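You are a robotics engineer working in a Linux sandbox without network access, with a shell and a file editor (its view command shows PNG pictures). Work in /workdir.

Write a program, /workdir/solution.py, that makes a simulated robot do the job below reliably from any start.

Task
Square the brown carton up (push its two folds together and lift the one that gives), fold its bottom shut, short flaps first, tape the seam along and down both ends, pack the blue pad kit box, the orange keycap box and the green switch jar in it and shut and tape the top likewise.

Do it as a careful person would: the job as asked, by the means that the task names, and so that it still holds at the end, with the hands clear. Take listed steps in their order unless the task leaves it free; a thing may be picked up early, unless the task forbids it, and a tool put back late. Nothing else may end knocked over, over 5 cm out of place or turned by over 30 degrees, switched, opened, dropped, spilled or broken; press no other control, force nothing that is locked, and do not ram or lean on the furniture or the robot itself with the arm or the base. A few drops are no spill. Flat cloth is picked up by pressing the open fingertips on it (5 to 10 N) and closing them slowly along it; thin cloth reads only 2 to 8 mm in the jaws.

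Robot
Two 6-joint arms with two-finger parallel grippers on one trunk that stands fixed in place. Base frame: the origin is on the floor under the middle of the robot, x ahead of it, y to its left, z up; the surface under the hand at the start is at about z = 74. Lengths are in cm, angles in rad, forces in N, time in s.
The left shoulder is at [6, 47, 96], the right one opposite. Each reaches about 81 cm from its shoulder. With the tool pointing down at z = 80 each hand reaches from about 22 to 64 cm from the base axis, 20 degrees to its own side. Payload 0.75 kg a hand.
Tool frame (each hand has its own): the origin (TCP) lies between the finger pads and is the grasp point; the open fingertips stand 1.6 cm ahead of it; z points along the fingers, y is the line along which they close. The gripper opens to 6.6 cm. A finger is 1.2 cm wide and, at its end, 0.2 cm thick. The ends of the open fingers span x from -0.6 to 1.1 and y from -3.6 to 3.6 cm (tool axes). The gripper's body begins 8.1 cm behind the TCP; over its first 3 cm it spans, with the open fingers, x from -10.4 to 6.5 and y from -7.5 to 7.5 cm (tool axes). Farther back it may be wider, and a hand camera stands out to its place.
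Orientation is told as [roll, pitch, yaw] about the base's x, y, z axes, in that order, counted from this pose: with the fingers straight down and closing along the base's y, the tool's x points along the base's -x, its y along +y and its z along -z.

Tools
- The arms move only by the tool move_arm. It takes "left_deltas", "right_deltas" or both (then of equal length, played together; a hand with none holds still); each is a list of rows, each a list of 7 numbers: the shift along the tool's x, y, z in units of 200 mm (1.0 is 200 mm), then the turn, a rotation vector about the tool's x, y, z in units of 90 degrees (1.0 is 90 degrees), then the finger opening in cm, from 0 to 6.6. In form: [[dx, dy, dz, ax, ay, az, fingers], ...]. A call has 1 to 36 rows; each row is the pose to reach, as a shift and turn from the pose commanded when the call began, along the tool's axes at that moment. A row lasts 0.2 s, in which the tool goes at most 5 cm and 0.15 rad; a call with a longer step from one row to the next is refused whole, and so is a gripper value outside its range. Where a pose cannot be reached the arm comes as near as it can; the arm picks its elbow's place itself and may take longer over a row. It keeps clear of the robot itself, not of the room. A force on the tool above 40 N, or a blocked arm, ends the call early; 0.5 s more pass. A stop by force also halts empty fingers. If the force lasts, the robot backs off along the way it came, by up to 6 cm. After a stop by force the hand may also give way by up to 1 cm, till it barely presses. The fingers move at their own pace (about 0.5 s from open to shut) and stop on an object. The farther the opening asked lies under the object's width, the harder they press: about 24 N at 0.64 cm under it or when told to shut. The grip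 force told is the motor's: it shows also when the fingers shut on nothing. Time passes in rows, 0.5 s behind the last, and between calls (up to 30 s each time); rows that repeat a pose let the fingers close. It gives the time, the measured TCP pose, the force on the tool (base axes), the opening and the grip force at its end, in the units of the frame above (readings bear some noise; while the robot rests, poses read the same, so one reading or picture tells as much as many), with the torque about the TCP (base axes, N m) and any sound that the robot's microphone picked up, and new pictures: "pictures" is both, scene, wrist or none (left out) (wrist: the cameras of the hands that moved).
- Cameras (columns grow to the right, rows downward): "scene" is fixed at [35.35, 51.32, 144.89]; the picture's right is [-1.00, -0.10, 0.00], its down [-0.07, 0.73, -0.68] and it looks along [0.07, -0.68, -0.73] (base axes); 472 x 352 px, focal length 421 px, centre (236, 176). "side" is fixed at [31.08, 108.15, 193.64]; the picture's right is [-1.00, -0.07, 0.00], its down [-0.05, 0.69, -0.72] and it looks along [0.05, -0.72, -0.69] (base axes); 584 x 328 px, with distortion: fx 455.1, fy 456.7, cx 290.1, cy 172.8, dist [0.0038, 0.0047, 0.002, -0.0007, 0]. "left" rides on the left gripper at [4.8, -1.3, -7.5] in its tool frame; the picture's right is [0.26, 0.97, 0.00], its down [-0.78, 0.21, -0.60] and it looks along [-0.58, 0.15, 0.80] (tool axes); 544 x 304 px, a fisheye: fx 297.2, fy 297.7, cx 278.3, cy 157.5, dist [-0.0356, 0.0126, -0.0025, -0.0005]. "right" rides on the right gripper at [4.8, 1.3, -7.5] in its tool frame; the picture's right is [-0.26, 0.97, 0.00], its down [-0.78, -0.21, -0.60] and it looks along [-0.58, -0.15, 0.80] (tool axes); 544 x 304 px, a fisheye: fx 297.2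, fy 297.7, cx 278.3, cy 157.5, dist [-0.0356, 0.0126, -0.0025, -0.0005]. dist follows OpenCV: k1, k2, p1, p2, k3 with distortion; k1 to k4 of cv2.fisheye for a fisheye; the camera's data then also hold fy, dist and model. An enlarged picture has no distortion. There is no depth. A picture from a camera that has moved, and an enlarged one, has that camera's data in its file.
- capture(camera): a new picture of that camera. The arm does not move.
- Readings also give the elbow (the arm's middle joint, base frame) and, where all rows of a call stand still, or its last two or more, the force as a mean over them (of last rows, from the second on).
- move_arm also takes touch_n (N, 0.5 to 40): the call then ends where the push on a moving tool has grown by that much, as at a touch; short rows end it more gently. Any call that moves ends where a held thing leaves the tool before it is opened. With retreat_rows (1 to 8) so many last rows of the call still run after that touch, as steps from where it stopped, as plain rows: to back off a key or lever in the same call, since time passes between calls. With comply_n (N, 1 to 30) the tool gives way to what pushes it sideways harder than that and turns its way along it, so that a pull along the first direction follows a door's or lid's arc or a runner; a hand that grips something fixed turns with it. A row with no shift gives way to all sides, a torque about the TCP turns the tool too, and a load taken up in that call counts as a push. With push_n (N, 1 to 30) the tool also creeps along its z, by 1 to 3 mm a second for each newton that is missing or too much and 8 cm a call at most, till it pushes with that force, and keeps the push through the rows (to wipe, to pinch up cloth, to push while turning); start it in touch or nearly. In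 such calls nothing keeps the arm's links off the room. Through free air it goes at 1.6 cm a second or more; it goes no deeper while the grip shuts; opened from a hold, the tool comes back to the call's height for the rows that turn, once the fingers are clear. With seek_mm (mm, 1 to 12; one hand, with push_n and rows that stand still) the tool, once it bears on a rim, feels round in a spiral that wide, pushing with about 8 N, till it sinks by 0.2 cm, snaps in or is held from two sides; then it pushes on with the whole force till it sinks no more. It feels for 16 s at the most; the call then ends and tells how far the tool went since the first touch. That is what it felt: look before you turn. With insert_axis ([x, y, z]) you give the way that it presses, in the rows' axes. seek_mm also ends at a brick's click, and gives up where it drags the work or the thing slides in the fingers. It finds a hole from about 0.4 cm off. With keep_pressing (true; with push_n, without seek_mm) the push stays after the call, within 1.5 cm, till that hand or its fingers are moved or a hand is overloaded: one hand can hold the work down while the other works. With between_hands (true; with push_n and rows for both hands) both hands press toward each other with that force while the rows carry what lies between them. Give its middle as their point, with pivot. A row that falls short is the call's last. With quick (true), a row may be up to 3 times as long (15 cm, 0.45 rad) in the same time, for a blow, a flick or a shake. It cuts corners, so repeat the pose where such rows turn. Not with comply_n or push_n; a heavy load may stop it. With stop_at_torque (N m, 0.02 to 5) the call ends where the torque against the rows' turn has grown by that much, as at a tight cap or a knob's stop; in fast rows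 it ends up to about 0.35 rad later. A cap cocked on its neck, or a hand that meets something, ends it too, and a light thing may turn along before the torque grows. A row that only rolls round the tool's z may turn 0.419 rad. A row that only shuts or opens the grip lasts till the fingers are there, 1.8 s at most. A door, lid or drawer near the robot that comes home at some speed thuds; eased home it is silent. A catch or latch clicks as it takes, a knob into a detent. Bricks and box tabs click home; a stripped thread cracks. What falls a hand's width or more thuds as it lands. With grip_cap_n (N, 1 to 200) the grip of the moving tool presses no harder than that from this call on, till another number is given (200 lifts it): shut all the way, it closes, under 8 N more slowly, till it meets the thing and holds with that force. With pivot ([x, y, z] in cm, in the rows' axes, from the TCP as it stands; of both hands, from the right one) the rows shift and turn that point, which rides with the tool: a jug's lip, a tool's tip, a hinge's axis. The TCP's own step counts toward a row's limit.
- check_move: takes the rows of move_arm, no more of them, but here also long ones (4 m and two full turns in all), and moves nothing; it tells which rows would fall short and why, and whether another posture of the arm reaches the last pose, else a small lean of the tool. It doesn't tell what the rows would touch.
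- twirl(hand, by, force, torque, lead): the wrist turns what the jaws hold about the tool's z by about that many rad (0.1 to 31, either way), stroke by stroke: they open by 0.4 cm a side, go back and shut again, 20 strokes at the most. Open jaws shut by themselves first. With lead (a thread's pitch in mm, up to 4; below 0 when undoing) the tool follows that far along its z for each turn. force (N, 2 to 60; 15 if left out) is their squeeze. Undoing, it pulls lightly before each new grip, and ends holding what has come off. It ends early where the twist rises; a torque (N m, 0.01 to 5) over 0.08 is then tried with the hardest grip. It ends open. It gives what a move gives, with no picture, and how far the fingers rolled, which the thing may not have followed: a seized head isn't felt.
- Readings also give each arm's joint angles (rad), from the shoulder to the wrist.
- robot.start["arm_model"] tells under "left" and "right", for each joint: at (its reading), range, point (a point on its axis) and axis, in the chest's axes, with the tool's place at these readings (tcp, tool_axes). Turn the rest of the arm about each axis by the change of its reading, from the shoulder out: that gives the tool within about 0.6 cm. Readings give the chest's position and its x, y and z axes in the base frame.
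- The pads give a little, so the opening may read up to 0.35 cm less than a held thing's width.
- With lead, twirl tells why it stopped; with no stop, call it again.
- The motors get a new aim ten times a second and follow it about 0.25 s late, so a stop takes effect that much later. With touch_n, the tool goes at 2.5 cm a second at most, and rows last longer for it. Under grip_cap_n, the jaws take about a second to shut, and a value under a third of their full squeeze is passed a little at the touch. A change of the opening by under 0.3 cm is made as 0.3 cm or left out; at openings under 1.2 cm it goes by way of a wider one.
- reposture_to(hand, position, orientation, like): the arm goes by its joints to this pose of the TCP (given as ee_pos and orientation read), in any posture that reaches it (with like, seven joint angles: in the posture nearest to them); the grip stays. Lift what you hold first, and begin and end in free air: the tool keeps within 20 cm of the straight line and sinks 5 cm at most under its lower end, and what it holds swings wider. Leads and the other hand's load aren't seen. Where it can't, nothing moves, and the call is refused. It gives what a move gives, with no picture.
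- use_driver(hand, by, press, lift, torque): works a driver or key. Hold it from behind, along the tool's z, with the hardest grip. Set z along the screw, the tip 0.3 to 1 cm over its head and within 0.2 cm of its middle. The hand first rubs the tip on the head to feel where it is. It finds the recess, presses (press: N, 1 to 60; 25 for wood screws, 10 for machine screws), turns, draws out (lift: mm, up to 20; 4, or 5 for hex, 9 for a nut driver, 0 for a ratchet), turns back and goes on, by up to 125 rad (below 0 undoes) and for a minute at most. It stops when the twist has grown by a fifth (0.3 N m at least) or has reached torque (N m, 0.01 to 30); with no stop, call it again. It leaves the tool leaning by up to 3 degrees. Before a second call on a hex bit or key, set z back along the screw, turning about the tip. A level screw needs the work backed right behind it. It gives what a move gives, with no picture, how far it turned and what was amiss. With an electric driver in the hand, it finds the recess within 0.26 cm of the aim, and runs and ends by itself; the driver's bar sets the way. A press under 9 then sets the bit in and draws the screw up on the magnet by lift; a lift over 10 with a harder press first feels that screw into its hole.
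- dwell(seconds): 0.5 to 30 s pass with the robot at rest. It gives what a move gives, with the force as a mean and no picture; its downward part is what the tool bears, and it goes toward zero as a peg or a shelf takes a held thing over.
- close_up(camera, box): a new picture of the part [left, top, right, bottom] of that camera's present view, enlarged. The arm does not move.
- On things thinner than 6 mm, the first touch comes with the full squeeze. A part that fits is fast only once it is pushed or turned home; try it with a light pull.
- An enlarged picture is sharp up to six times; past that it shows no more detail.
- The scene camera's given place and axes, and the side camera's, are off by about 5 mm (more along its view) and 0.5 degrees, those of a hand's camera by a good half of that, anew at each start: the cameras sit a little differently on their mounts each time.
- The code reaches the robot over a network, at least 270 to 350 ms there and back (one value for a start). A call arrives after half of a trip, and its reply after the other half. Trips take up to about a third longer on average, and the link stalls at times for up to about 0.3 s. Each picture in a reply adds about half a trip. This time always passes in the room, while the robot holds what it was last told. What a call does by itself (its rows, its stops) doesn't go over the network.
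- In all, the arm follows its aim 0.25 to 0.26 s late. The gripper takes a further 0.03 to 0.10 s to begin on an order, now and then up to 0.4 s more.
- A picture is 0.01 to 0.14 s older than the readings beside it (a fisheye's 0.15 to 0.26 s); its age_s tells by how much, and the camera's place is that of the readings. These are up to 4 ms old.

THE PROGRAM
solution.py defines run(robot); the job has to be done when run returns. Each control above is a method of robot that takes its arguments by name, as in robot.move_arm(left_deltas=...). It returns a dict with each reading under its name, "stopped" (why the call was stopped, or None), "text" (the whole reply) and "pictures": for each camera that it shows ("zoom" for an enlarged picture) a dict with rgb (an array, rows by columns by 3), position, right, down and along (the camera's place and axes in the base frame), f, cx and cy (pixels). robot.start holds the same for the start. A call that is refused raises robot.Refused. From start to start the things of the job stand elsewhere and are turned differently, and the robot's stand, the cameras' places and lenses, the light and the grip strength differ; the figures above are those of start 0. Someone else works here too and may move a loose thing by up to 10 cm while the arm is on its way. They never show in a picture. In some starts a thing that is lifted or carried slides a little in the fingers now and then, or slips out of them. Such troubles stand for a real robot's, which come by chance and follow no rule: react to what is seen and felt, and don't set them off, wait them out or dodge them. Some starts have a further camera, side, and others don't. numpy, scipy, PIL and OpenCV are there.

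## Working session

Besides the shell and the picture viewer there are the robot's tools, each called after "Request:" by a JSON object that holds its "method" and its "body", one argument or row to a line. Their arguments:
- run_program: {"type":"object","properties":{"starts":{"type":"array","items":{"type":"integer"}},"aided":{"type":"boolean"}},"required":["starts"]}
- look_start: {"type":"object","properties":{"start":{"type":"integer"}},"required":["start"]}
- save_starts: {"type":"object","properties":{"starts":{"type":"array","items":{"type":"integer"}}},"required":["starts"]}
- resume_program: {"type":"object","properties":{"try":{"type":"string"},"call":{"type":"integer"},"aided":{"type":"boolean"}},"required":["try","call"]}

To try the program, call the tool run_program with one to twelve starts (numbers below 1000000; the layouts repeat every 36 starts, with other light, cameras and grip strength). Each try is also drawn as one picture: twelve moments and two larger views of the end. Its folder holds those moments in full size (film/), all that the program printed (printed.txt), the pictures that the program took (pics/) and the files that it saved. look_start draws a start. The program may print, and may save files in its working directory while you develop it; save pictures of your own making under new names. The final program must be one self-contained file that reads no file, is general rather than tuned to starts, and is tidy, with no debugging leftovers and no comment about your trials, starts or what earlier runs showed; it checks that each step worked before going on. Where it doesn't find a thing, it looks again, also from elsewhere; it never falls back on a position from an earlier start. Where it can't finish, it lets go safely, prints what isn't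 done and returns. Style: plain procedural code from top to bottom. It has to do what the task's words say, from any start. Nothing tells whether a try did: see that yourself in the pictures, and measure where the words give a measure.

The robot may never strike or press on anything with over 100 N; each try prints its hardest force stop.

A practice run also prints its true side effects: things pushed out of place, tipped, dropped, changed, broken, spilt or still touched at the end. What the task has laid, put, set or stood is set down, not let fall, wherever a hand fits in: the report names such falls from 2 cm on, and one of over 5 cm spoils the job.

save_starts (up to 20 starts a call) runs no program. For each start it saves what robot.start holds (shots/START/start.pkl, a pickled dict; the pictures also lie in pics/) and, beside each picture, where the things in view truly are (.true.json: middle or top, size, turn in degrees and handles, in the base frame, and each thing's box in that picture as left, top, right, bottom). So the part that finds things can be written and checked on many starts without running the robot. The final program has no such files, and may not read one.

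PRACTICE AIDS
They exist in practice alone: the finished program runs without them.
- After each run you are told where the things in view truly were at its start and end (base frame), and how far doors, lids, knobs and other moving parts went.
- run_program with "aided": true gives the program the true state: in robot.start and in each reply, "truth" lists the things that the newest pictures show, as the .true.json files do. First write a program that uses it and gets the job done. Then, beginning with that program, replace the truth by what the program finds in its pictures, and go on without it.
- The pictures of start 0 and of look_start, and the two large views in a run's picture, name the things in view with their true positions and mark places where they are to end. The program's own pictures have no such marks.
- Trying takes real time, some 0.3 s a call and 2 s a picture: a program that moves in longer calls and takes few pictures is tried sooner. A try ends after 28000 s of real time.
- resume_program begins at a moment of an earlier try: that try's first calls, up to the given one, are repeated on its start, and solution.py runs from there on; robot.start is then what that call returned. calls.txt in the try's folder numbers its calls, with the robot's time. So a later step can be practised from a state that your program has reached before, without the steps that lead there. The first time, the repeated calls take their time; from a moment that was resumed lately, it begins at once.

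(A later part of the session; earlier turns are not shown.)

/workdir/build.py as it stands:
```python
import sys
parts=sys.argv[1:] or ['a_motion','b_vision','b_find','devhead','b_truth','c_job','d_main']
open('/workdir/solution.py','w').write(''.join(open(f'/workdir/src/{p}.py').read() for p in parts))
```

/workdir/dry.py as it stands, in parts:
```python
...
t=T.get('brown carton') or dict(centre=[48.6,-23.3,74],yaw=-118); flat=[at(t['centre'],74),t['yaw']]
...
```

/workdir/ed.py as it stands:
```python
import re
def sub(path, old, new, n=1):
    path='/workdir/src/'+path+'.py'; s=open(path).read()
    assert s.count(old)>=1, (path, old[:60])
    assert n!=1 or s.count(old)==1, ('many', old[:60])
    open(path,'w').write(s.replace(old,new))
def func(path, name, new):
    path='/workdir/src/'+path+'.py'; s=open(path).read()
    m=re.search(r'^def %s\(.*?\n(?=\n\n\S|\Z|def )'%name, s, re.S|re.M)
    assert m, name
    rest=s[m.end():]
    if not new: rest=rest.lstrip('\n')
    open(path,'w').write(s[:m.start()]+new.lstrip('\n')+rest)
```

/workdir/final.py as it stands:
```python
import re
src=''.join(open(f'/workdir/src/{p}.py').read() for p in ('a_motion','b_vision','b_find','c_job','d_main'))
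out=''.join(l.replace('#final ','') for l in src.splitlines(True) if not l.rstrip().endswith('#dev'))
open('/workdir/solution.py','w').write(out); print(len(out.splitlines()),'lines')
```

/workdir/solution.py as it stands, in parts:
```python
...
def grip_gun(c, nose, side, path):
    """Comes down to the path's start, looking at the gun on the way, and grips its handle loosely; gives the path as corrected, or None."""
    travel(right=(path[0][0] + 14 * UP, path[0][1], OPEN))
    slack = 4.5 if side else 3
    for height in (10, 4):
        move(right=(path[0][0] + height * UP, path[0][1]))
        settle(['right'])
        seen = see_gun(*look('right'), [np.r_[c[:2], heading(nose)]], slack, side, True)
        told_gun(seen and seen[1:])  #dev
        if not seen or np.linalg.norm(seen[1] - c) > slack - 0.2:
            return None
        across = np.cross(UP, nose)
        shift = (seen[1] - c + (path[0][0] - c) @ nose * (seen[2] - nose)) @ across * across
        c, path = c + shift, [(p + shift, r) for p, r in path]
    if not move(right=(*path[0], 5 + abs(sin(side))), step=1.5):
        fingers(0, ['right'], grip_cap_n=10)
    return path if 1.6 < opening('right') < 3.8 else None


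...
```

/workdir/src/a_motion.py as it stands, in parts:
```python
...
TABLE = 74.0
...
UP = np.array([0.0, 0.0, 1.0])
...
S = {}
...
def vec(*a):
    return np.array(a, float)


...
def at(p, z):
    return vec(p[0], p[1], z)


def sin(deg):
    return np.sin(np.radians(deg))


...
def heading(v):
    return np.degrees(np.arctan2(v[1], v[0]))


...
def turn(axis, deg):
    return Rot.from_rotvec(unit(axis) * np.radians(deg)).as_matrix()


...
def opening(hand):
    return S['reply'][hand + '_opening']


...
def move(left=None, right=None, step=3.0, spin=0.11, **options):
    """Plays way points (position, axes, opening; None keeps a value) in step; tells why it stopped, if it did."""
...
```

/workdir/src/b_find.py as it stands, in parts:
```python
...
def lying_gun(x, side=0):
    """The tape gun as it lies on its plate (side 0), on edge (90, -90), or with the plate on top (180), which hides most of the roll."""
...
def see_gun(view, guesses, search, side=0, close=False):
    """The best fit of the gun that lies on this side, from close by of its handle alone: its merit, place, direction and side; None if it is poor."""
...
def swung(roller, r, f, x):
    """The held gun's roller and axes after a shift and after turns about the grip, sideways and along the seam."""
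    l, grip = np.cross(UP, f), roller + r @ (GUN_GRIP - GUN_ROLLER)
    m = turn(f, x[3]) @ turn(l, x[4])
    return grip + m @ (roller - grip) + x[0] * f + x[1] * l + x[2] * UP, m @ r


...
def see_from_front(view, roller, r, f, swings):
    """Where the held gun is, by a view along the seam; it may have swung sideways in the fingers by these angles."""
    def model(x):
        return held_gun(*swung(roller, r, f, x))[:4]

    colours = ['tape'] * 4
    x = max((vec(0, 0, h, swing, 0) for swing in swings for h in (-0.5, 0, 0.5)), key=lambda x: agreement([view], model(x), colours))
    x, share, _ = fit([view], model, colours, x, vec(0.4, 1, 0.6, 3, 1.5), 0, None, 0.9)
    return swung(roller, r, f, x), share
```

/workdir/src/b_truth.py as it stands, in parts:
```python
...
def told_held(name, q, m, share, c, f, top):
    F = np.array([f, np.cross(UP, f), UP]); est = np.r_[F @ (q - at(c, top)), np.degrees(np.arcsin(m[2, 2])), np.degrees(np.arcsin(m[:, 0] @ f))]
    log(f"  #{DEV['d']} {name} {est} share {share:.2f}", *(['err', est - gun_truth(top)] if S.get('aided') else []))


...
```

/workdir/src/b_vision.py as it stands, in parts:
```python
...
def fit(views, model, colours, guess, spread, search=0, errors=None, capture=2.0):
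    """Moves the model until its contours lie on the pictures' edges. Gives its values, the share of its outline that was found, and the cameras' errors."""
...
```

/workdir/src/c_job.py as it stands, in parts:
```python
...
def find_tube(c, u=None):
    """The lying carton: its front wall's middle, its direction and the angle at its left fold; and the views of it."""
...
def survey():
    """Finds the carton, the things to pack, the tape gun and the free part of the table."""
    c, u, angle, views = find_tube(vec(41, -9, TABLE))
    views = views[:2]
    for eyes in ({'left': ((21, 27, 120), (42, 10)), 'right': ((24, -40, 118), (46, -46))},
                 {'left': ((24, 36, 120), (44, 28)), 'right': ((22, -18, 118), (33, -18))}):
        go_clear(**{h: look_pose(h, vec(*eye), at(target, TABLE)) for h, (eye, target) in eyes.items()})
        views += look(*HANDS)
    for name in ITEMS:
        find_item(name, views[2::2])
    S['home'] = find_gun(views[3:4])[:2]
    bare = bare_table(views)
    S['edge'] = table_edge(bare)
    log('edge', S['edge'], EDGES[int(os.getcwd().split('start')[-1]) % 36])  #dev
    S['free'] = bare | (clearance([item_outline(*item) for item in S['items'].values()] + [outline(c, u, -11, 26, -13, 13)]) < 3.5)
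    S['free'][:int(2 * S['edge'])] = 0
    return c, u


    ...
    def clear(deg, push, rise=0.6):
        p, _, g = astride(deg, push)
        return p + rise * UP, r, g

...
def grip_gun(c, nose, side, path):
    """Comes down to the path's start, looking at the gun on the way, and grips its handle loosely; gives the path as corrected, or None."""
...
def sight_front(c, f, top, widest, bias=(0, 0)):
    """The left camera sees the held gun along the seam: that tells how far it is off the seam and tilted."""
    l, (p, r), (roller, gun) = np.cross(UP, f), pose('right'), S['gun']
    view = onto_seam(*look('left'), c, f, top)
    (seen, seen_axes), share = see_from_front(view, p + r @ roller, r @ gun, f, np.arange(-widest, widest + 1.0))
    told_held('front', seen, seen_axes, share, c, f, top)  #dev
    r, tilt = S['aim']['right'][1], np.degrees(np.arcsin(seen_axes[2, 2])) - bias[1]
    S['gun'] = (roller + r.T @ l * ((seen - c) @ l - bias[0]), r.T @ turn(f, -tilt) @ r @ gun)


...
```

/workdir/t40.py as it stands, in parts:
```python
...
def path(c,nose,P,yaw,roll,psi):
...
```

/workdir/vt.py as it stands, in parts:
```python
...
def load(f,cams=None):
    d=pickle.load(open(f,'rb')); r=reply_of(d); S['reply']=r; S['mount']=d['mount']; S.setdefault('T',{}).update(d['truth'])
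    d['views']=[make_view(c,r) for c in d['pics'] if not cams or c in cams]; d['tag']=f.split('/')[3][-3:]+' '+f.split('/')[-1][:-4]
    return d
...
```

View /tmp/sheet.png

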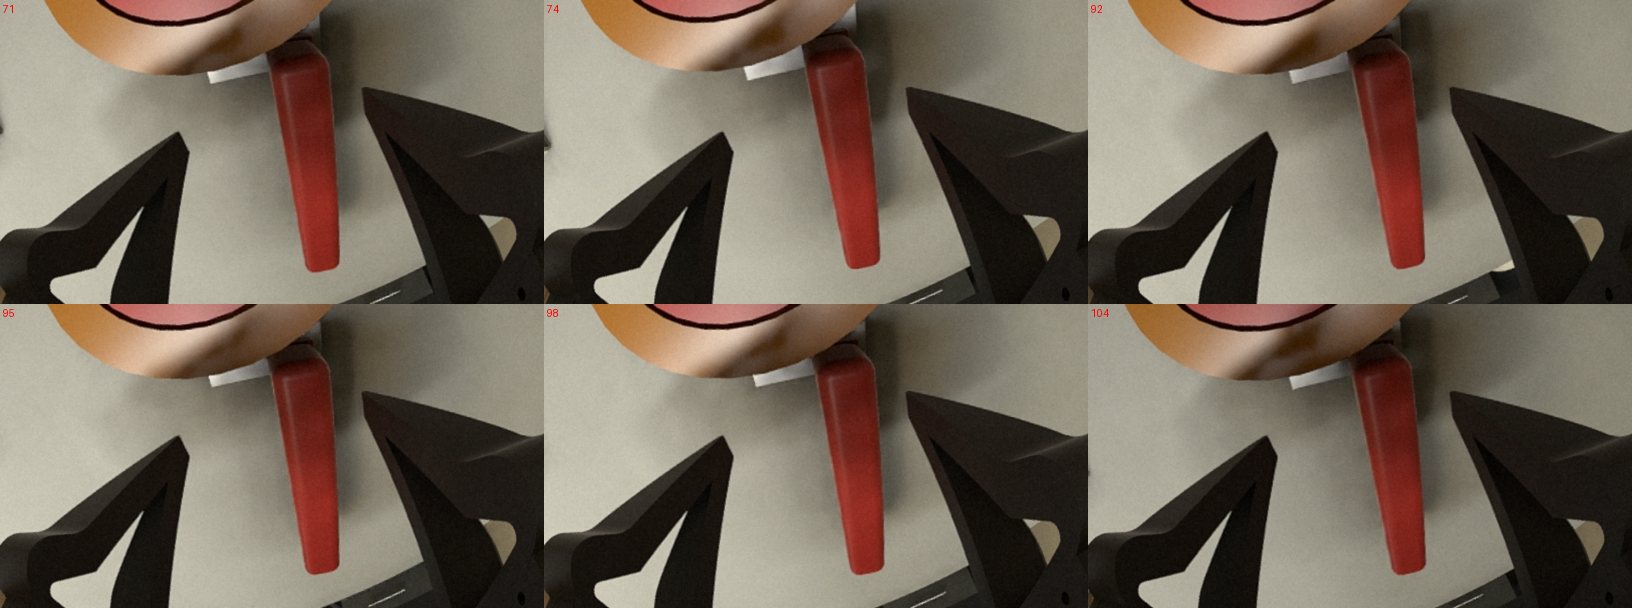

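```bash
cd /workdir; cat src/b_vision.py; cat t64.py | head -40
```

```text
# ---------------------------------------------------------------- pictures

BLUR = 0.5
FINGER = np.array([(x, y, z) for z, xs, ys in ((1.8, (-0.4, 1.2), (-0.25, 0.5)), (-5.4, (-2.9, 3.4), (0.3, 3.6))) for x in xs for y in ys])


def ramp(x, zero, one):
    return np.clip((x - zero) / (one - zero), 0, 1)


def project(view, points):
    local = (points - view['place']) @ view['axes']
    return view['centre'] + view['f'] * local[..., :2] / np.maximum(local[..., 2:], 0.5)


def on_plane(view, pixels, z):
    rays = np.concatenate([(pixels - view['centre']) / view['f'], np.ones_like(pixels[..., :1])], -1) @ view['axes'].T
    return view['place'] + rays * (z - view['place'][2]) / np.minimum(rays[..., 2:], -0.02)


def sample(image, pixels):
    if not pixels.size:
        return np.zeros(pixels.shape[:-1] + image.shape[2:])
    flat = np.clip(pixels, -9, 9999).reshape(-1, 2).astype(np.float32)
    rows = np.resize(flat, (len(flat) // 1000 + 1, 1000, 2))
    values = cv2.remap(image, rows, None, cv2.INTER_LINEAR).reshape(-1, *image.shape[2:])
    return values[:len(flat)].reshape(*pixels.shape[:-1], *image.shape[2:])


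def cover(view, parts, scale=1.0):
    """The mask of these convex parts in the view."""
    mask = np.zeros(np.round(np.array(view['seen'].shape) * scale).astype(int), np.uint8)
    for part in parts:
        cv2.fillConvexPoly(mask, cv2.convexHull(np.round(16 * (scale * (project(view, part) + 0.5) - 0.5)).astype(np.int32)), 1, shift=4)
    return mask


def grain(view, parts):
    """The size of a pixel on these parts."""
    return np.linalg.norm(np.vstack(parts).mean(0) - view['place']) / view['f']


def blobs(shows):
    mask = cv2.morphologyEx((shows > 0.5).astype(np.uint8), cv2.MORPH_CLOSE, np.ones((5, 5)))
    return cv2.findContours(mask, cv2.RETR_EXTERNAL, cv2.CHAIN_APPROX_SIMPLE)[0]


def solid(shows):
    """A colour's map with the print inside its patches filled in."""
    shows = shows.astype(np.float32)
    for blob in blobs(shows):
        cv2.fillConvexPoly(shows, cv2.convexHull(blob), 1)
    return shows


def make_view(name, reply):
    """A picture without distortion, its camera, and for each colour a map of where it shows."""
    picture = reply['pictures'][name]
    rgb, f, centre = picture['rgb'].astype(np.float32), picture['f'], vec(picture['cx'], picture['cy']) - 0.5
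    seen = np.ones(rgb.shape[:2], np.float32)
    view = dict(name=name, place=vec(*picture['position']), axes=np.column_stack([picture[k] for k in ('right', 'down', 'along')]), f=f)
    if picture.get('model') == 'fisheye':
        lens = np.array([[f, 0, centre[0]], [0, picture['fy'], centre[1]], [0, 0, 1]])
        centre = vec(360, 200)
        maps = cv2.fisheye.initUndistortRectifyMap(lens, vec(*picture['dist']), np.eye(3), np.array([[f, 0, 360], [0, f, 200], [0, 0, 1.0]]), (720, 400), cv2.CV_32FC1)
        rgb, seen = cv2.remap(rgb, *maps, cv2.INTER_CUBIC, borderMode=cv2.BORDER_REPLICATE).clip(0, 255), cv2.remap(seen, *maps, cv2.INTER_NEAREST)
    view.update(centre=centre, seen=seen, pivot=view['place'], tool=view['axes'], error=S['error'][name], doubt=S['doubt'][name])
    if name in HANDS:
        p, r = reading(reply, name)
        view.update(pivot=p, tool=r)
        seen[cover(view, [p + ((FINGER + (0, reply[name + '_opening'] / 2, 0)) * (1, side, 1)) @ r.T for side in (-1, 1)]) > 0] = 0
    logs = np.log(cv2.GaussianBlur(rgb, (0, 0), 0.8) + 4)
    light, a, b = logs.mean(2), logs[..., 0] - logs[..., 1], logs[..., 1] - logs[..., 2]
    grey = (seen > 0) & (light > 4.7) & (np.hypot(a, b - 0.05) < 0.18) & (rgb.max(2) < 252)
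    if grey.sum() > S['white'].get(name, (0,))[0]:
        S['white'][name] = (grey.sum(), np.median(a[grey]), np.median(b[grey]), np.median(light[grey]))
    _, a0, b0, light0 = S['white'].get(name, (0, 0, 0.05, 5.3))
    a, b, light = a - a0, b - b0, light - light0
    dark = cv2.morphologyEx(((light < -1.05) & (abs(cv2.blur(a, (3, 3))) < 0.13)).astype(np.uint8), cv2.MORPH_OPEN, np.ones((3, 3)))
    red, amber = ramp(a - b, 0.2, 0.4) * ramp(a, 0.3, 0.45), ramp(a, 0.26, 0.34) * ramp(b - a, 0.1, 0.2) * ramp(b, 0.45, 0.6)
    view.update(rgb=cv2.GaussianBlur(rgb, (0, 0), 0.6), light=light, a=a, b=b, clear=seen * (1 - dark), red=red, gun=np.maximum(red, amber),
                tape=np.maximum(ramp(light, -0.8, -1.2), ramp(a, 0.36, 0.48)), any=np.ones_like(a),
                brown=ramp(a, 0.09, 0.18) * ramp(b, 0.1, 0.22) * ramp(a, 0.52, 0.42) * (1 - dark),
                orange=solid(seen * ramp(a, 0.22, 0.32) * ramp(1.2 * a - b, -0.04, 0.03) * ramp(b - 0.45 * a, 0, 0.06)),
                blue=solid(seen * ramp(a, -0.12, -0.26) * ramp(b, 0.02, -0.08)), green=ramp(a, -0.15, -0.3) * ramp(b, 0.1, 0.25))
    return view


def look(*cameras):
    return [make_view(name, S['reply'] | {'pictures': S['robot'].capture(camera=name)['pictures']}) for name in cameras]


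def corrected(view, error):
    """The view with its camera turned about the hand, or itself, and shifted."""
    m = view['tool'] @ Rot.from_rotvec(np.radians(error[:3])).as_matrix() @ view['tool'].T
    return view | dict(axes=m @ view['axes'], place=view['pivot'] + m @ (view['place'] - view['pivot']) + error[3:])


# ---------------------------------------------------------------- fitting a model's edges to pictures

def block(origin, *sides):
    return origin + np.array([(i, j, k) for i in (0, 1) for j in (0, 1) for k in (0, 1)]) @ np.array(sides)


def drum(centre, axis, radius):
    ring = axes(axis, vec(0.6, 0.5, 0.62)) @ np.array([way(a) for a in range(0, 360, 18)]).T
    return np.vstack([centre + radius * ring.T + side * axis / 2 for side in (-1, 1)])


def hidden(view, points, parts, owner=-1):
    """Which points lie behind a part other than their own."""
    rays, behind = points - view['place'], False
    for k, part in enumerate(parts):
        planes = ConvexHull(part).equations
        slope, room = rays @ planes[:, :3].T, -planes[:, :3] @ view['place'] - planes[:, 3]
        reach = room / np.where(abs(slope) < 1e-9, 1e-9, slope)
        enter, leave = np.where(slope < 0, reach, 0).max(-1), np.where(slope >= 0, reach, 9).min(-1)
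        behind |= (owner != k) & (enter < leave) & (enter < 1 - 0.1 / np.linalg.norm(rays, axis=-1))
    return behind


def contours(view, parts, spacing=5):
    """Points on the parts' visible contours: as blends of two corners, with their outward normal, and whether they are on the whole's outline."""
    corners, starts = np.vstack(parts), np.cumsum([0] + [len(part) for part in parts])
    pixels, sides = project(view, corners), []
    for k in range(len(parts)):
        hull = starts[k] + cv2.convexHull(pixels[starts[k]:starts[k + 1]].astype(np.float32), returnPoints=False).ravel()
        sides += [(i, j, k) for i, j in zip(hull, np.roll(hull, -1))]
    sides = np.array(sides)
    spans = pixels[sides[:, 1]] - pixels[sides[:, 0]]
    counts = np.minimum(np.linalg.norm(spans, axis=1) / spacing + 0.6, 60).astype(int)
    side = np.repeat(np.arange(len(sides)), counts)
    t = ((np.arange(len(side)) - (np.cumsum(counts) - counts)[side] + 0.5) / counts[side])[:, None]
    ends, owner, normal = sides[side, :2], sides[side, 2], spans[side, ::-1] * (1, -1) / np.linalg.norm(spans[side], axis=1, keepdims=True)
    spots = corners[ends[:, 0]] * (1 - t) + corners[ends[:, 1]] * t
    points = project(view, spots)
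    keep = (sample(view['clear'], points) > 0.9) & ~hidden(view, spots, parts, owner)
    mask = cover(view, parts)
    outer = sample(mask, points + 2.5 * normal) + sample(mask, points + 5 * normal) == 0
    return dict(ends=ends[keep], t=t[keep], owner=owner[keep], normal=normal[keep], outer=outer[keep], pixels=points[keep])


def match_edges(view, points, colours, reach):
    """For each contour point the best edge along its normal: how far off it is and how sure."""
    steps = np.arange(-reach - 3, reach + 4)
    lines = points['pixels'][:, None] + steps[:, None] * points['normal'][:, None]
    rgb, clear, own = sample(view['rgb'], lines), sample(view['clear'], lines), np.zeros(lines.shape[:2])
    for colour in set(colours):
        mine = np.array(colours)[points['owner']] == colour
        own[mine] = sample(view[colour], lines[mine])
    change = np.linalg.norm(rgb[:, 4:-2] - rgb[:, 2:-4], axis=2)
    sharp = ramp(change / (rgb.mean((1, 2))[:, None] + 30), 0.04, 0.3)
    peak = (change >= np.roll(change, 1, 1)) & (change >= np.roll(change, -1, 1))
    fitting = np.where((points['outer'] & (np.array(colours)[points['owner']] != 'any'))[:, None], ramp(own[:, :-6] - own[:, 6:], 0.1, 0.7), 0.6 * own[:, :-6] * own[:, 6:])
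    sure = sharp * peak * fitting * clear[:, :-6] * clear[:, 6:]
    sure[:, [0, -1]] = 0
    n, best = np.arange(len(sure)), np.argmax(sure * np.exp(-0.7 * (steps[3:-3] / reach) ** 2), axis=1).clip(1, 2 * reach - 1)
    before, top, after = (change[n, best + k] for k in (-1, 0, 1))
    return steps[3:-3][best] + BLUR + ((after - before) / (4 * top - 2 * before - 2 * after + 1e-6)).clip(-0.5, 0.5), sure[n, best]


def best_shift(view, parts, colour, reach):
    """The shift in the picture, by up to reach cm, at which the parts best cover a patch of this colour; and how well they do."""
    inside = cover(view, parts, 0.25).astype(np.float32)
    rim = cv2.dilate(inside, np.ones((7, 7))) - inside
    x, y, w, h = cv2.boundingRect((inside + rim).astype(np.uint8))
    if not w:
        return np.zeros(2), 0.0
    shows = cv2.resize((2 * view[colour] - 1) * view['clear'], inside.shape[::-1], interpolation=cv2.INTER_AREA)
    n = int(reach / grain(view, parts) / 4)
    scores = cv2.matchTemplate(np.pad(shows, n)[y:y + h + 2 * n, x:x + w + 2 * n], (inside - 0.7 * rim)[y:y + h, x:x + w], cv2.TM_CCORR)
    spot = np.unravel_index(scores.argmax(), scores.shape)
    return 4.0 * (vec(*spot[::-1]) - n), scores.max() * (4 * grain(view, parts)) ** 2


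def solve(views, model, state, prior, spread, targets):
    """Least squares over the model's values and each camera's error, so that the contour points come onto their targets."""
    free, n = np.flatnonzero(spread > 0), len(state) - 6 * len(views)

    def residuals(x):
        state[free] = x
        corners, out = np.vstack(model(state[:n])), [(x - prior[free]) / spread[free]]
        for k, (view, (points, goal, weight)) in enumerate(zip(views, targets)):
            moved = corners[points['ends'][:, 0]] * (1 - points['t']) + corners[points['ends'][:, 1]] * points['t']
            miss = np.sum((project(corrected(view, state[n + 6 * k:n + 6 * k + 6]), moved) - goal) * points['normal'], 1)
            out.append(miss * weight)
        return np.concatenate(out)

    state[free] = least_squares(residuals, state[free], x_scale=spread[free], max_nfev=3).x


def fit(views, model, colours, guess, spread, search=0, errors=None, capture=2.0):
    """Moves the model until its contours lie on the pictures' edges. Gives its values, the share of its outline that was found, and the cameras' errors."""
    n = len(guess)
    prior = np.concatenate([guess] + [view['error'] for view in views])
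    spread = np.concatenate([spread] + [view['doubt'] for view in views])
    state = prior.copy() if errors is None else np.concatenate([guess, np.ravel(errors)])
    widest = min(capture / min(grain(view, model(guess)) for view in views), 48)
    for reach in [0] * bool(search) + [r for r in (48, 34, 22, 14, 9, 6) if r < 1.2 * widest] + [4, 3]:
        parts, targets, found, total = model(state[:n]), [], 0, 1e-6
        for view, error in zip(views, state[n:].reshape(-1, 6)):
            view = corrected(view, error)
            points = contours(view, parts)
            if reach:
                off, sure = match_edges(view, points, colours, reach)
                goal, weight = points['pixels'] + off[:, None] * points['normal'], np.sqrt(sure / (1 + (2.5 * off / reach) ** 2)) / (0.6 * reach)
                hits = (sure > 0.2) * (abs(off) < max(1.6, 0.15 / grain(view, parts)))
                found, total = found + np.sum(hits * points['outer']), total + np.sum(points['outer'])
            else:
                shift, score = best_shift(view, parts, colours[0], search)
                goal, weight = points['pixels'] + shift, points['outer'] * (score > 0) / 20
            targets.append((points, goal, weight))
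        solve(views, model, state, prior, spread, targets)
    return state[:n], found / total, state[n:].reshape(-1, 6)


# ---------------------------------------------------------------- the carton

def carton_parts(c, u, w, angle, flaps):
    """Walls and flaps of the carton about its middle; the flaps at its +w end, short ones first, have these angles, those at the other end the last one."""
    n = np.cross(w, u)
    slant = WIDTH * (cos(angle) * u + sin(angle) * n)
    a = c - (LENGTH * u + slant) / 2
    sides = [(a + slant, -slant), (a + LENGTH * u, slant), (a + LENGTH * u + slant, -LENGTH * u), (a, LENGTH * u)]
    walls, upper, lower = [], [], []
    for k, (start, side) in enumerate(sides):
        out, half = unit(np.cross(side, w)), WALL / 2 - BOARD * (k < 2)
        walls.append(block(start - half * w, side, 2 * half * w, BOARD * out))
        start, side = start + 0.3 * unit(side), side - 0.6 * unit(side)
        for parts, end, bend in ((upper, w, flaps[k]), (lower, -w, flaps[4])):
            parts.append(block(start + half * end, side, (FLAP - 0.1 * (k < 2)) * (cos(bend) * end - sin(bend) * out), BOARD * (cos(bend) * out + sin(bend) * end)))
    return walls + upper + lower


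def lying(x):
    """The tube on its front wall: that wall's middle, its direction, and the angle at the left fold."""
    u = way(x[2])
    return carton_parts(at(x, TABLE + BOARD) + WIDTH / 2 * (cos(x[3]) * u + sin(x[3]) * UP), u, np.cross(u, UP), x[3], np.zeros(5))


def standing(x):
    """The carton on end: middle, seam direction, shear, angles of the near, far, left and right flap, and of those below."""
    rise = FLAP if x[8] < 45 else BOARD
    return carton_parts(at(x, TABLE + rise + WALL / 2), way(x[2]), UP, x[3], x[4:])
from vt import *
T=[]
for p in sys.argv[1:]:
    f=glob.glob('/workdir/runs/'+p)[0]
    d=pickle.load(open(f,'rb')); S.clear(); S.update(d['S']); d=load(f,['right']); v=d['views'][0]; t=d['truth'].get('red tape gun')
    im=v['rgb'].astype(np.uint8).copy()
    if t:
        vv=calibrated(v); side=180 if t['tilt']>150 else -90 if t['tilt']>45 else 0
        for part in lying_gun(np.r_[t['centre'][:2],t['yaw']],side):
            cv2.polylines(im,[cv2.convexHull(np.round(project(vv,part)).astype(np.int32))],True,(0,255,0),1)
    T.append((np.vstack([im[40:360,100:620],np.dstack([v['red'],v['gun'],1-v['clear']])[40:360,100:620].__mul__(255).astype(np.uint8)]),d['tag']))
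montage(T,3,1)
```

```bash
cd /workdir; cat vt.py | head -50; cat > t70.py <<'EOF'
from vt import *
from multiprocessing import Pool
def one(f):
    d=pickle.load(open(f,'rb')); S.clear(); S.update(d['S']); a=d['args']
    if a.get('side',0) or a.get('height')!=4: return None
    d=load(f,['right']); v=d['views'][0]; t=d['truth'].get('red tape gun'); p,r=d['pose']['right']
    c,nose=a['c'],a['nose']; out=[]
    def rel(x): return (turn(UP,-x[2])@(p-at(x,0)))[:2]
    s=see_gun(v,[np.r_[c[:2],heading(nose)]],3,0,True)
    if not s: return f,None
    x0=np.r_[s[1][:2],heading(s[2])]
    model=lambda x:[lying_gun(x,0)[k] for k in (5,2)]
    x,share,e=fit([v],model,['red','gun'],x0,vec(20,20,20),0,None,1.5)
    return f,np.r_[rel(np.r_[c[:2],heading(nose)]),rel(x0),rel(x),share,e[0][3:],rel(np.r_[t['centre'][:2],t['yaw']]) if t else (0,0)]
fs=sorted(glob.glob('/workdir/runs/086_*/data/*grip_gun.pkl'))
for r in Pool(8).map(one,fs):
    if r: print(r[0].split('/')[-3][-3:],r[0].split('/')[-1][:3],r[1] if r[1] is None else np.round(r[1],1))
EOF
export OMP_NUM_THREADS=1 OPENBLAS_NUM_THREADS=1; python3 t70.py
```

```text
# offline vision test helpers
import sys,glob,pickle,time,os
from dm import montage
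src=''.join(open(f'/workdir/src/{p}.py').read() for p in ('a_motion','b_vision','b_find','c_job') if os.path.exists(f'/workdir/src/{p}.py'))
exec(compile(src,'lib','exec'))
np.set_printoptions(precision=1,suppress=True,linewidth=200)
DOUBT={'scene':np.full(6,.3),'left':vec(2.5,2.5,2.5,.4,.4,.4),'right':vec(2.5,2.5,2.5,.4,.4,.4)}; DEV={}
_t=open('/workdir/src/b_truth.py').read()
import re
for fn in ('box_truth','shear','flap_truth'): exec(re.search(r'def %s\(.*?\n\n\n'%fn,_t,re.S).group(0))
def runs(pat='06[45]_*'): return sorted(glob.glob('/workdir/runs/'+pat))
def files(run,pat): return sorted(glob.glob(f'{run}/data/*_{pat}.pkl'),key=lambda f:int(f.split('/')[-1].split('_')[0]))
def reply_of(d):
    r={'pictures':d['pics']}
    for h in HANDS:
        p,R=d['pose'][h]; r[h+'_ee_pos']=p; r[h+'_orientation']=Rot.from_matrix(R@DOWN_AXES).as_euler('xyz'); r[h+'_opening']=d['opening'][h]
    return r
def load(f,cams=None):
    d=pickle.load(open(f,'rb')); r=reply_of(d); S['reply']=r; S['mount']=d['mount']; S.setdefault('T',{}).update(d['truth'])
    d['views']=[make_view(c,r) for c in d['pics'] if not cams or c in cams]; d['tag']=f.split('/')[3][-3:]+' '+f.split('/')[-1][:-4]
    return d
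def fresh(run):
    S.clear(); S.update(white={},T={},error={k:np.zeros(6) for k in DOUBT},doubt=dict(DOUBT))
    for f in files(run,'survey?'): load(f)
def draw(view,parts,colours=None,bg=None,crop=True):
    im=(view['rgb'] if bg is None else np.dstack([view[bg]*255]*3)).astype(np.uint8).copy(); im[view['clear']<.5]=(im[view['clear']<.5]*.5+np.array([0,0,70])).astype(np.uint8)
    im=cv2.resize(im,None,fx=2,fy=2); P=contours(view,parts); off,sure=match_edges(view,P,colours or ['brown']*len(parts),3)
    for p,o,s,k in zip(P['pixels'],P['outer'],sure,off): cv2.circle(im,tuple(np.round(p*2+.5).astype(int)),2,((0,255,0) if o else (0,200,255)) if s>.2 and abs(k)<1.6 else ((255,0,0) if o else (255,0,255)),-1)
    if crop and len(P['pixels']):
        m=((P['pixels'].min(0)+P['pixels'].max(0))).astype(int); h=max(int(np.ptp(P['pixels'],axis=0).max())+30,60)
        im=cv2.resize(cv2.getRectSubPix(im,(2*h,2*h),tuple(m.astype(float))),(400,400),interpolation=cv2.INTER_AREA)
    return im
def true_carton(d):
    T=d['truth']; c,u,n,w=box_truth(T); th=shear(T)
    if abs(w[2])<.5: return lying,np.r_[(c-7.5*cos(th)*u)[:2],heading(u),th]
    f=way(-14+wrap(heading(u)+14,180)); sh=th if np.cross(u,n)[2]>0 else 180-th
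    return standing,np.r_[c[:2],heading(f),sh,flap_truth(T,f),0 if w[2]<0 else 90]
def true_gun(d,f):
    g=d['truth'].get('red tape gun'); l=np.cross(UP,f); F=np.column_stack([f,l,UP]); e=F.T@(vec(*g['handles'][0])-vec(*g['centre']))
    le=np.degrees(np.arctan2(-e[0],e[2]))-10.6; side=np.degrees(np.arcsin(e[1]/9.35))
    return vec(*g['centre']),F@turn((1,0,0),-side)@turn((0,1,0),-le)@np.array([[0,1,0],[0,0,-1],[-1,0,0.]]),le,side
def calib(run):
    fresh(run); d=load(files(run,'tube')[0]); m,tr=true_carton(d); x,sh,E=fit(d['views'],m,BROWN,tr,vec(8,8,12,10),4); learn(d['views'],E)
def reload(f,cams=None):
    d=pickle.load(open(f,'rb')); S.update({k:(dict(v) if isinstance(v,dict) else v) for k,v in d['S'].items() if v is not None}); S['gun']=d['gun']; return load(f,cams)
def nth(run,n): return glob.glob(f'/workdir/runs/{run}/data/{n:02d}_*.pkl')[0]
log=print
176 24_ [-5.4 -1.9 -5.2 -2.3 -4.6 -2.4  0.5  0.  -0.   0.6 -4.7 -2.6]
176 37_ [-5.6 -1.8 -4.9 -2.4 -4.9 -2.4  0.5  0.  -0.   0.6 -5.2 -2.6]
176 66_ [-5.3 -1.7 -4.4 -2.3 -4.4 -2.3  0.5 -0.  -0.   0.7 -4.7 -2.6]
176 79_ [-5.2 -1.8 -5.1 -2.3 -4.6 -2.4  0.5  0.  -0.   0.7 -4.9 -2.6]
180 24_ [-5.3 -1.8 -5.1 -2.4 -5.7 -2.4  0.6 -0.   0.  -0.6 -6.1 -2.4]
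180 37_ [-5.2 -1.7 -4.7 -2.2 -4.8 -2.2  0.5 -0.   0.  -0.4 -6.  -1.9]
180 66_ [-5.3 -1.7 -4.8 -2.1 -4.8 -2.1  0.5  0.  -0.  -0.5 -5.9 -1.9]
180 82_ [-5.4 -1.8 -5.2 -2.2 -5.6 -2.2  0.6 -0.   0.  -0.5 -6.2 -2. ]
181 24_ [-5.3 -1.8 -6.2 -2.2 -6.2 -2.3  0.6  0.  -0.  -0.3 -6.  -2.5]
181 37_ [-5.2 -1.7 -6.3 -2.2 -6.3 -2.3  0.5 -0.  -0.  -0.1 -6.  -2.5]
181 67_ [-5.2 -1.8 -6.3 -2.2 -6.4 -2.3  0.5 -0.  -0.   0.  -6.1 -2.6]
181 81_ [-5.3 -1.8 -6.4 -2.2 -6.4 -2.2  0.7 -0.  -0.   0.1 -6.2 -2.6]
182 25_ [-5.3 -1.8 -5.8 -1.5 -5.8 -1.5  0.7  0.   0.  -0.1 -5.4 -1.1]
182 38_ [-5.4 -1.7 -6.  -1.5 -6.  -1.5  0.7 -0.  -0.   0.1 -5.5 -1.1]
182 66_ [-5.4 -1.7 -5.7 -1.3 -5.7 -1.3  0.7 -0.   0.  -0.1 -5.3 -1. ]
182 81_ [-5.3 -1.7 -5.9 -1.4 -5.9 -1.4  0.7  0.   0.  -0.1 -5.4 -1. ]
184 106 [-5.2 -1.7 -5.3 -1.9 -5.3 -1.9  0.5  0.  -0.   0.3 -5.1 -2.6]
184 24_ [-5.2 -1.7 -5.7 -2.  -5.7 -1.9  0.6 -0.   0.   0.3 -5.5 -2.6]
184 31_ [-5.2 -1.8 -5.5 -2.  -5.4 -1.8  0.5  0.   0.  -0.  -5.2 -2.6]
184 45_ [-5.3 -1.9 -5.8 -2.2 -5.9 -2.1  0.6 -0.   0.   0.4 -5.5 -2.8]
184 56_ [-5.4 -1.8 -6.  -2.1 -6.  -2.1  0.6  0.  -0.   0.6 -5.7 -2.7]
184 66_ [-5.3 -1.7 -6.1 -2.  -6.1 -2.   0.6  0.  -0.   0.5 -5.8 -2.8]
184 91_ [-5.3 -1.7 -5.7 -1.9 -5.7 -1.8  0.5 -0.   0.   0.2 -5.4 -2.5]
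185 101 [-5.4 -1.7 -3.9 -0.9 -3.8 -0.9  0.6  0.   0.  -0.3 -4.7 -0.3]
185 104 [-5.2 -1.8 -4.4 -0.9 -4.1 -0.9  0.6  0.  -0.  -0.4 -4.4 -0.3]
185 30_ [-5.3 -1.8 -4.  -1.1 -4.  -1.1  0.6  0.   0.  -0.3 -4.7 -0.6]
185 44_ [-5.2 -1.8 -4.6 -1.  -4.6 -1.   0.5  0.  -0.   0.  -4.5 -0.4]
185 71_ [-5.3 -1.8 -4.4 -0.9 -4.3 -0.9  0.5  0.  -0.  -0.5 -4.4 -0.4]
185 74_ [-5.3 -1.8 -4.7 -1.1 -4.7 -1.1  0.5  0.  -0.  -0.1 -4.6 -0.5]
185 89_ [-5.3 -1.8 -3.9 -0.9 -3.9 -0.9  0.5  0.  -0.  -0.  -4.4 -0.4]
185 92_ [-5.2 -1.8 -4.  -0.9 -4.  -0.9  0.5  0.  -0.  -0.  -4.5 -0.4]
185 95_ [-5.3 -1.7 -3.9 -0.8 -3.9 -0.8  0.5 -0.   0.  -0.1 -4.4 -0.2]
185 98_ [-5.2 -1.7 -4.4 -0.8 -4.  -0.7  0.5  0.  -0.  -0.4 -4.4 -0.2]
186 20_ [-5.3 -1.6 -6.1 -1.7 -6.  -1.7  0.7  0.   0.  -0.4 -5.8 -1.7]
186 30_ [-5.3 -1.8 -6.4 -1.8 -6.3 -1.7  0.7  0.   0.  -0.4 -5.9 -1.8]
186 44_ [-5.3 -1.8 -6.5 -1.8 -6.4 -1.8  0.6  0.  -0.  -0.1 -6.  -1.8]
186 74_ [-5.4 -1.7 -6.5 -1.8 -6.5 -1.8  0.7  0.   0.  -0.3 -6.  -1.7]
186 88_ [-5.3 -1.7 -6.4 -1.7 -6.4 -1.7  0.7  0.  -0.  -0.2 -6.  -1.7]
186 98_ [-5.2 -1.8 -6.4 -1.8 -6.2 -1.7  0.7  0.   0.  -0.4 -5.9 -1.7]
187 24_ [-5.2 -1.7 -5.2 -1.5 -5.2 -1.5  0.6  0.  -0.   0.2 -4.6 -1.1]
187 37_ [-5.3 -1.6 -5.5 -1.4 -5.5 -1.4  0.7 -0.   0.   0.3 -4.8 -0.9]
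187 69_ [-5.3 -1.8 -5.2 -1.4 -5.2 -1.4  0.6 -0.   0.   0.1 -4.7 -1. ]
187 84_ [-5.3 -1.8 -5.4 -1.6 -5.4 -1.5  0.6  0.   0.   0.2 -4.8 -1.2]
188 27_ [-5.4 -1.7 -6.5 -1.3 -6.5 -1.3  0.7 -0.  -0.  -0.1 -6.  -1.2]
188 40_ [-5.3 -1.7 -6.5 -1.3 -6.5 -1.3  0.7 -0.   0.  -0.2 -5.9 -1.2]
188 68_ [-5.2 -1.7 -6.2 -1.4 -6.2 -1.4  0.7 -0.   0.  -0.2 -5.6 -1.3]
188 82_ [-5.2 -1.8 -6.3 -1.4 -6.3 -1.4  0.7 -0.   0.  -0.2 -5.6 -1.4]
189 18_ [-5.3 -1.8 -5.1 -1.7 -5.  -1.7  0.6  0.   0.  -0.1 -5.3 -1.6]
189 31_ [-5.3 -1.8 -5.1 -1.7 -5.1 -1.6  0.6  0.   0.  -0.1 -5.3 -1.5]
189 60_ [-5.2 -1.8 -4.8 -1.7 -4.8 -1.7  0.6  0.   0.  -0.  -5.1 -1.7]
189 73_ [-5.2 -1.7 -4.9 -1.6 -4.9 -1.6  0.6  0.   0.  -0.1 -5.3 -1.6]
190 24_ [-5.2 -1.7 -6.1 -2.1 -6.1 -2.2  0.7 -0.  -0.  -0.6 -5.9 -2.2]
190 37_ [-5.2 -1.7 -6.3 -2.2 -6.3 -2.2  0.7 -0.  -0.  -0.6 -6.2 -2.3]
190 70_ [-5.2 -1.8 -6.3 -2.6 -6.4 -2.6  0.7 -0.   0.  -0.6 -6.2 -2.7]
190 84_ [-5.3 -1.8 -6.4 -2.4 -6.5 -2.4  0.7 -0.  -0.  -0.6 -6.3 -2.5]
```

```bash
cd /workdir; cat > /tmp/e3.py <<'EOF'
from ed import *
sub('c_job','''        shift = (seen[1] - c + (path[0][0] - c) @ nose * (seen[2] - nose)) @ across * across
''','''        shift = (seen[1] - c + (path[0][0] - c) @ nose * (seen[2] - nose)) @ across * across
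        shift += (0 if side else 0.5) * ((seen[1] - c) @ nose - 0.2) * nose
''')
sub('c_job','''    if not move(right=(*path[0], 5 + abs(sin(side))), step=1.5):''','''    if not move(right=(*path[0], 5 + abs(sin(side))), step=1):''')
s=open('/workdir/src/a_motion.py').read()
s='''"""Squares a flat carton up, shuts and tapes its bottom, packs three things in it, and shuts and tapes its top.

Lengths are in cm and angles in degrees, but for joint angles. A pose is a position and a matrix of tool axes; a way point adds the fingers' opening.
Of the lying carton, c is the middle of the wall that it lies on and u that wall's direction, from the left fold to the right one.
Of the standing carton, c is the middle of its foot, f the direction of its seam, away from the robot, and l the direction to the left.
"""
'''+s
open('/workdir/src/a_motion.py','w').write(s)
EOF
PYTHONPATH=. python3 /tmp/e3.py; python3 final.py; python3 -m pyflakes solution.py 2>&1 | head; python3 - <<'EOF'
import ast,builtins,re
src=open('/workdir/solution.py').read(); t=ast.parse(src)
defs={n.name for n in t.body if isinstance(n,(ast.FunctionDef,ast.ClassDef))}
consts={x.id for n in t.body if isinstance(n,ast.Assign) for y in n.targets for x in ast.walk(y) if isinstance(x,ast.Name)}
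used=[n.id for n in ast.walk(t) if isinstance(n,ast.Name) and isinstance(n.ctx,ast.Load)]
print('unused',[d for d in defs|consts if d not in used])
stored={n.id for n in ast.walk(t) if isinstance(n,ast.Name) and isinstance(n.ctx,ast.Store)}|{a.arg for n in ast.walk(t) if isinstance(n,ast.arguments) for a in n.args+n.kwonlyargs+[n.vararg,n.kwarg] if a}|{n.name for n in ast.walk(t) if isinstance(n,ast.FunctionDef)}
print('undefined',set(used)-stored-defs-set(dir(builtins)))
for f in t.body:
    if isinstance(f,ast.FunctionDef):
        st={n.id for n in ast.walk(f) if isinstance(n,ast.Name) and isinstance(n.ctx,ast.Store)}|{a.arg for a in f.args.args}
        ld={n.id for n in ast.walk(f) if isinstance(n,ast.Name) and isinstance(n.ctx,ast.Load)}
        if st-ld-{'_'}: print(f.name,st-ld-{'_'})
print('long lines',sum(len(l)>160 for l in src.splitlines()), max(map(len,src.splitlines())))
print(set(re.findall(r"S\['(\w+)'\]",src)))
EOF
grep -n "#" solution.py | grep -v "# -----"; cat alld.sh
```

```text
1952 lines
python3.13: No module named pyflakes
unused ['run']
undefined {'Rot', 'trouble', 'np', 'cv2', 'ConvexHull', 'least_squares'}
survey {'angle'}
sight_front {'share'}
long lines 5 175
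{'robot', 'aim', 'items', 'grip', 'lies', 'flaws', 'rips', 'free', 'carton', 'bias', 'reply', 'mount', 'error', 'white', 'doubt', 'gun', 'cmd', 'home', 'edge', 'sense'}
#!/bin/bash
seq 0 35 | xargs -P2 -I{} sh -c "python3 dry.py {} > /tmp/dry_{}.txt 2>&1"
for i in $(seq 0 35); do echo -n "$i[$(grep -o 'aside' /tmp/dry_$i.txt | wc -l)] "; grep -oE 'LIMIT.*|aside.*None|END \[.+\]|Error.*' /tmp/dry_$i.txt | cut -c1-90 | head -3; done
```

```bash
cd /workdir; cat > /tmp/e4.py <<'EOF'
from ed import *
sub('c_job','c, u, angle, views = find_tube(vec(41, -9, TABLE))','c, u, _, views = find_tube(vec(41, -9, TABLE))')
sub('c_job','''    (seen, seen_axes), share = see_from_front(view, p + r @ roller, r @ gun, f, np.arange(-widest, widest + 1.0))
    told_held('front', seen, seen_axes, share, c, f, top)  #dev
''','''    seen, seen_axes = see_from_front(view, p + r @ roller, r @ gun, f, np.arange(-widest, widest + 1.0))
    told_held('front', seen, seen_axes, 0, c, f, top)  #dev
''')
sub('b_find','''    x, share, _ = fit([view], model, colours, x, vec(0.4, 1, 0.6, 3, 1.5), 0, None, 0.9)
    return swung(roller, r, f, x), share''','''    return swung(roller, r, f, fit([view], model, colours, x, vec(0.4, 1, 0.6, 3, 1.5), 0, None, 0.9)[0])''')
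EOF
PYTHONPATH=. python3 /tmp/e4.py; grep -n see_from_front dry.py; python3 build.py; export OMP_NUM_THREADS=1 OPENBLAS_NUM_THREADS=1; python3 dry.py 3 | tail -5;  python3 dry.py 19 | tail -3; python3 final.py; cp -r src /tmp/src_bak13
```

```text
56:M.see_from_front=lambda v,ro,r,f,s:((ro,r),.9)

  LIMIT 246 right [5] [ 33.1 -55.2  93.7] [-0.24, -0.15, 2.17, -0.08, 1.13, -3.0] 33.4
   gun off home [0. 0.] 0
END ["'float' object is not subscriptable, and the steps after that are not done"]
Not done: 'float' object is not subscriptable, and the steps after that are not done
   gun off home [0. 0.] 0
END ["'float' object is not subscriptable, and the steps after that are not done"]
Not done: 'float' object is not subscriptable, and the steps after that are not done
1951 lines
```

```bash
cd /workdir; sed -i 's/M.see_from_front=lambda v,ro,r,f,s:((ro,r),.9)/M.see_from_front=lambda v,ro,r,f,s:(ro,r)/' dry.py; python3 build.py; export OMP_NUM_THREADS=1 OPENBLAS_NUM_THREADS=1; ./alld.sh | tr '\n' ' ' | cut -c1-3000; python3 final.py
```

```text
0[3] LIMIT 237 right [5] [ 36.1 -52.8  90.9] [-0.24, -0.03, 2.14, 0.08, 1.04, 3.0] 34.1 LIMIT 289 right [5] [ 34.9 -52.6  91.1] [-0.24, -0.07, 2.18, 0.08, 1.04, 3.0] 33.1 LIMIT 330 right [5] [ 36.1 -52.8  90.9] [-0.24, -0.03, 2.14, 0.08, 1.04, 3.0] 34.1 1[3] 2[3] 3[3] LIMIT 271 right [5] [ 33.1 -55.2  93.7] [-0.24, -0.15, 2.17, -0.08, 1.13, -3.0] 33.4 LIMIT 362 right [5] [ 33.1 -55.2  93.7] [-0.24, -0.15, 2.17, -0.08, 1.13, -3.0] 33.4 LIMIT 580 right [5] [ 33.1 -55.2  93.7] [-0.24, -0.15, 2.17, -0.08, 1.13, -3.0] 33.4 4[3] 5[3] 6[1] 7[3] 8[3] 9[2] 10[3] 11[3] 12[3] 13[3] 14[2] 15[2] 16[3] LIMIT 287 right [5] [ 37.2 -52.3  98.8] [-0.12, -0.11, 1.93, -0.07, 1.32, -3.0] 39.1 LIMIT 378 right [5] [ 37.2 -52.3  98.8] [-0.12, -0.11, 1.93, -0.07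, 1.32, -3.0] 39.1 LIMIT 596 right [5] [ 37.2 -52.3  98.8] [-0.12, -0.11, 1.93, -0.07, 1.32, -3.0] 39.1 17[2] 18[3] LIMIT 236 right [5] [ 46.9 -53.9  90.9] [-0.12, 0.29, 1.7, -0.11, 1.16, -3.0] 44.1 LIMIT 327 right [5] [ 46.9 -53.9  90.9] [-0.12, 0.29, 1.7, -0.11, 1.16, -3.0] 44.1 LIMIT 544 right [5] [ 46.9 -53.9  90.9] [-0.12, 0.29, 1.7, -0.11, 1.16, -3.0] 44.1 19[3] 20[3] 21[4] Error: 'gun' END ["'gun', and the steps after that are not done"] 22[3] 23[3] LIMIT 287 right [5] [ 34.3 -50.   96.2] [-0.08, -0.18, 2.11, -0.04, 1.22, -3.0] 35.0 LIMIT 378 right [5] [ 34.3 -50.   96.2] [-0.08, -0.18, 2.11, -0.04, 1.22, -3.0] 35.0 LIMIT 596 right [5] [ 34.3 -50.   96.2] [-0.08, -0.18, 2.11, -0.04, 1.22, -3.0] 35.0 24[3] 25[3] 26[3] Error: 'gun' END ["'gun', and the steps after that are not done"] 27[3] 28[1] 29[3] 30[3] LIMIT 286 right [5] [ 42.6 -51.6  96.2] [-0.07, 0.09, 1.8, -0.11, 1.27, -3.0] 42.2 LIMIT 377 right [5] [ 42.6 -51.6  96.2] [-0.07, 0.09, 1.8, -0.11, 1.27, -3.0] 42.2 LIMIT 594 right [5] [ 42.6 -51.6  96.2] [-0.07, 0.09, 1.8, -0.11, 1.27, -3.0] 42.2 31[3] LIMIT 0 left ['far'] [ 28.8   2.  107.3] [1.1, 0.62, 0.6, 0.0, 1.92, 1.1] 59.4 32[2] 33[3] Error: 'gun' END ["'gun', and the steps after that are not done"] 34[3] 35[3] LIMIT 289 right [5] [ 40.4 -54.2  93.7] [-0.25, 0.06, 1.92, 0.08, 1.17, 3.01] 39.4 LIMIT 382 right [5] [ 40.4 -54.2  93.7] [-0.25, 0.06, 1.92, 0.08, 1.17, 3.01] 39.4 LIMIT 602 right [5] [ 40.4 -54.2  93.7] [-0.25, 0.06, 1.92, 0.08, 1.17, 3.01] 39.4 
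1951 lines
```

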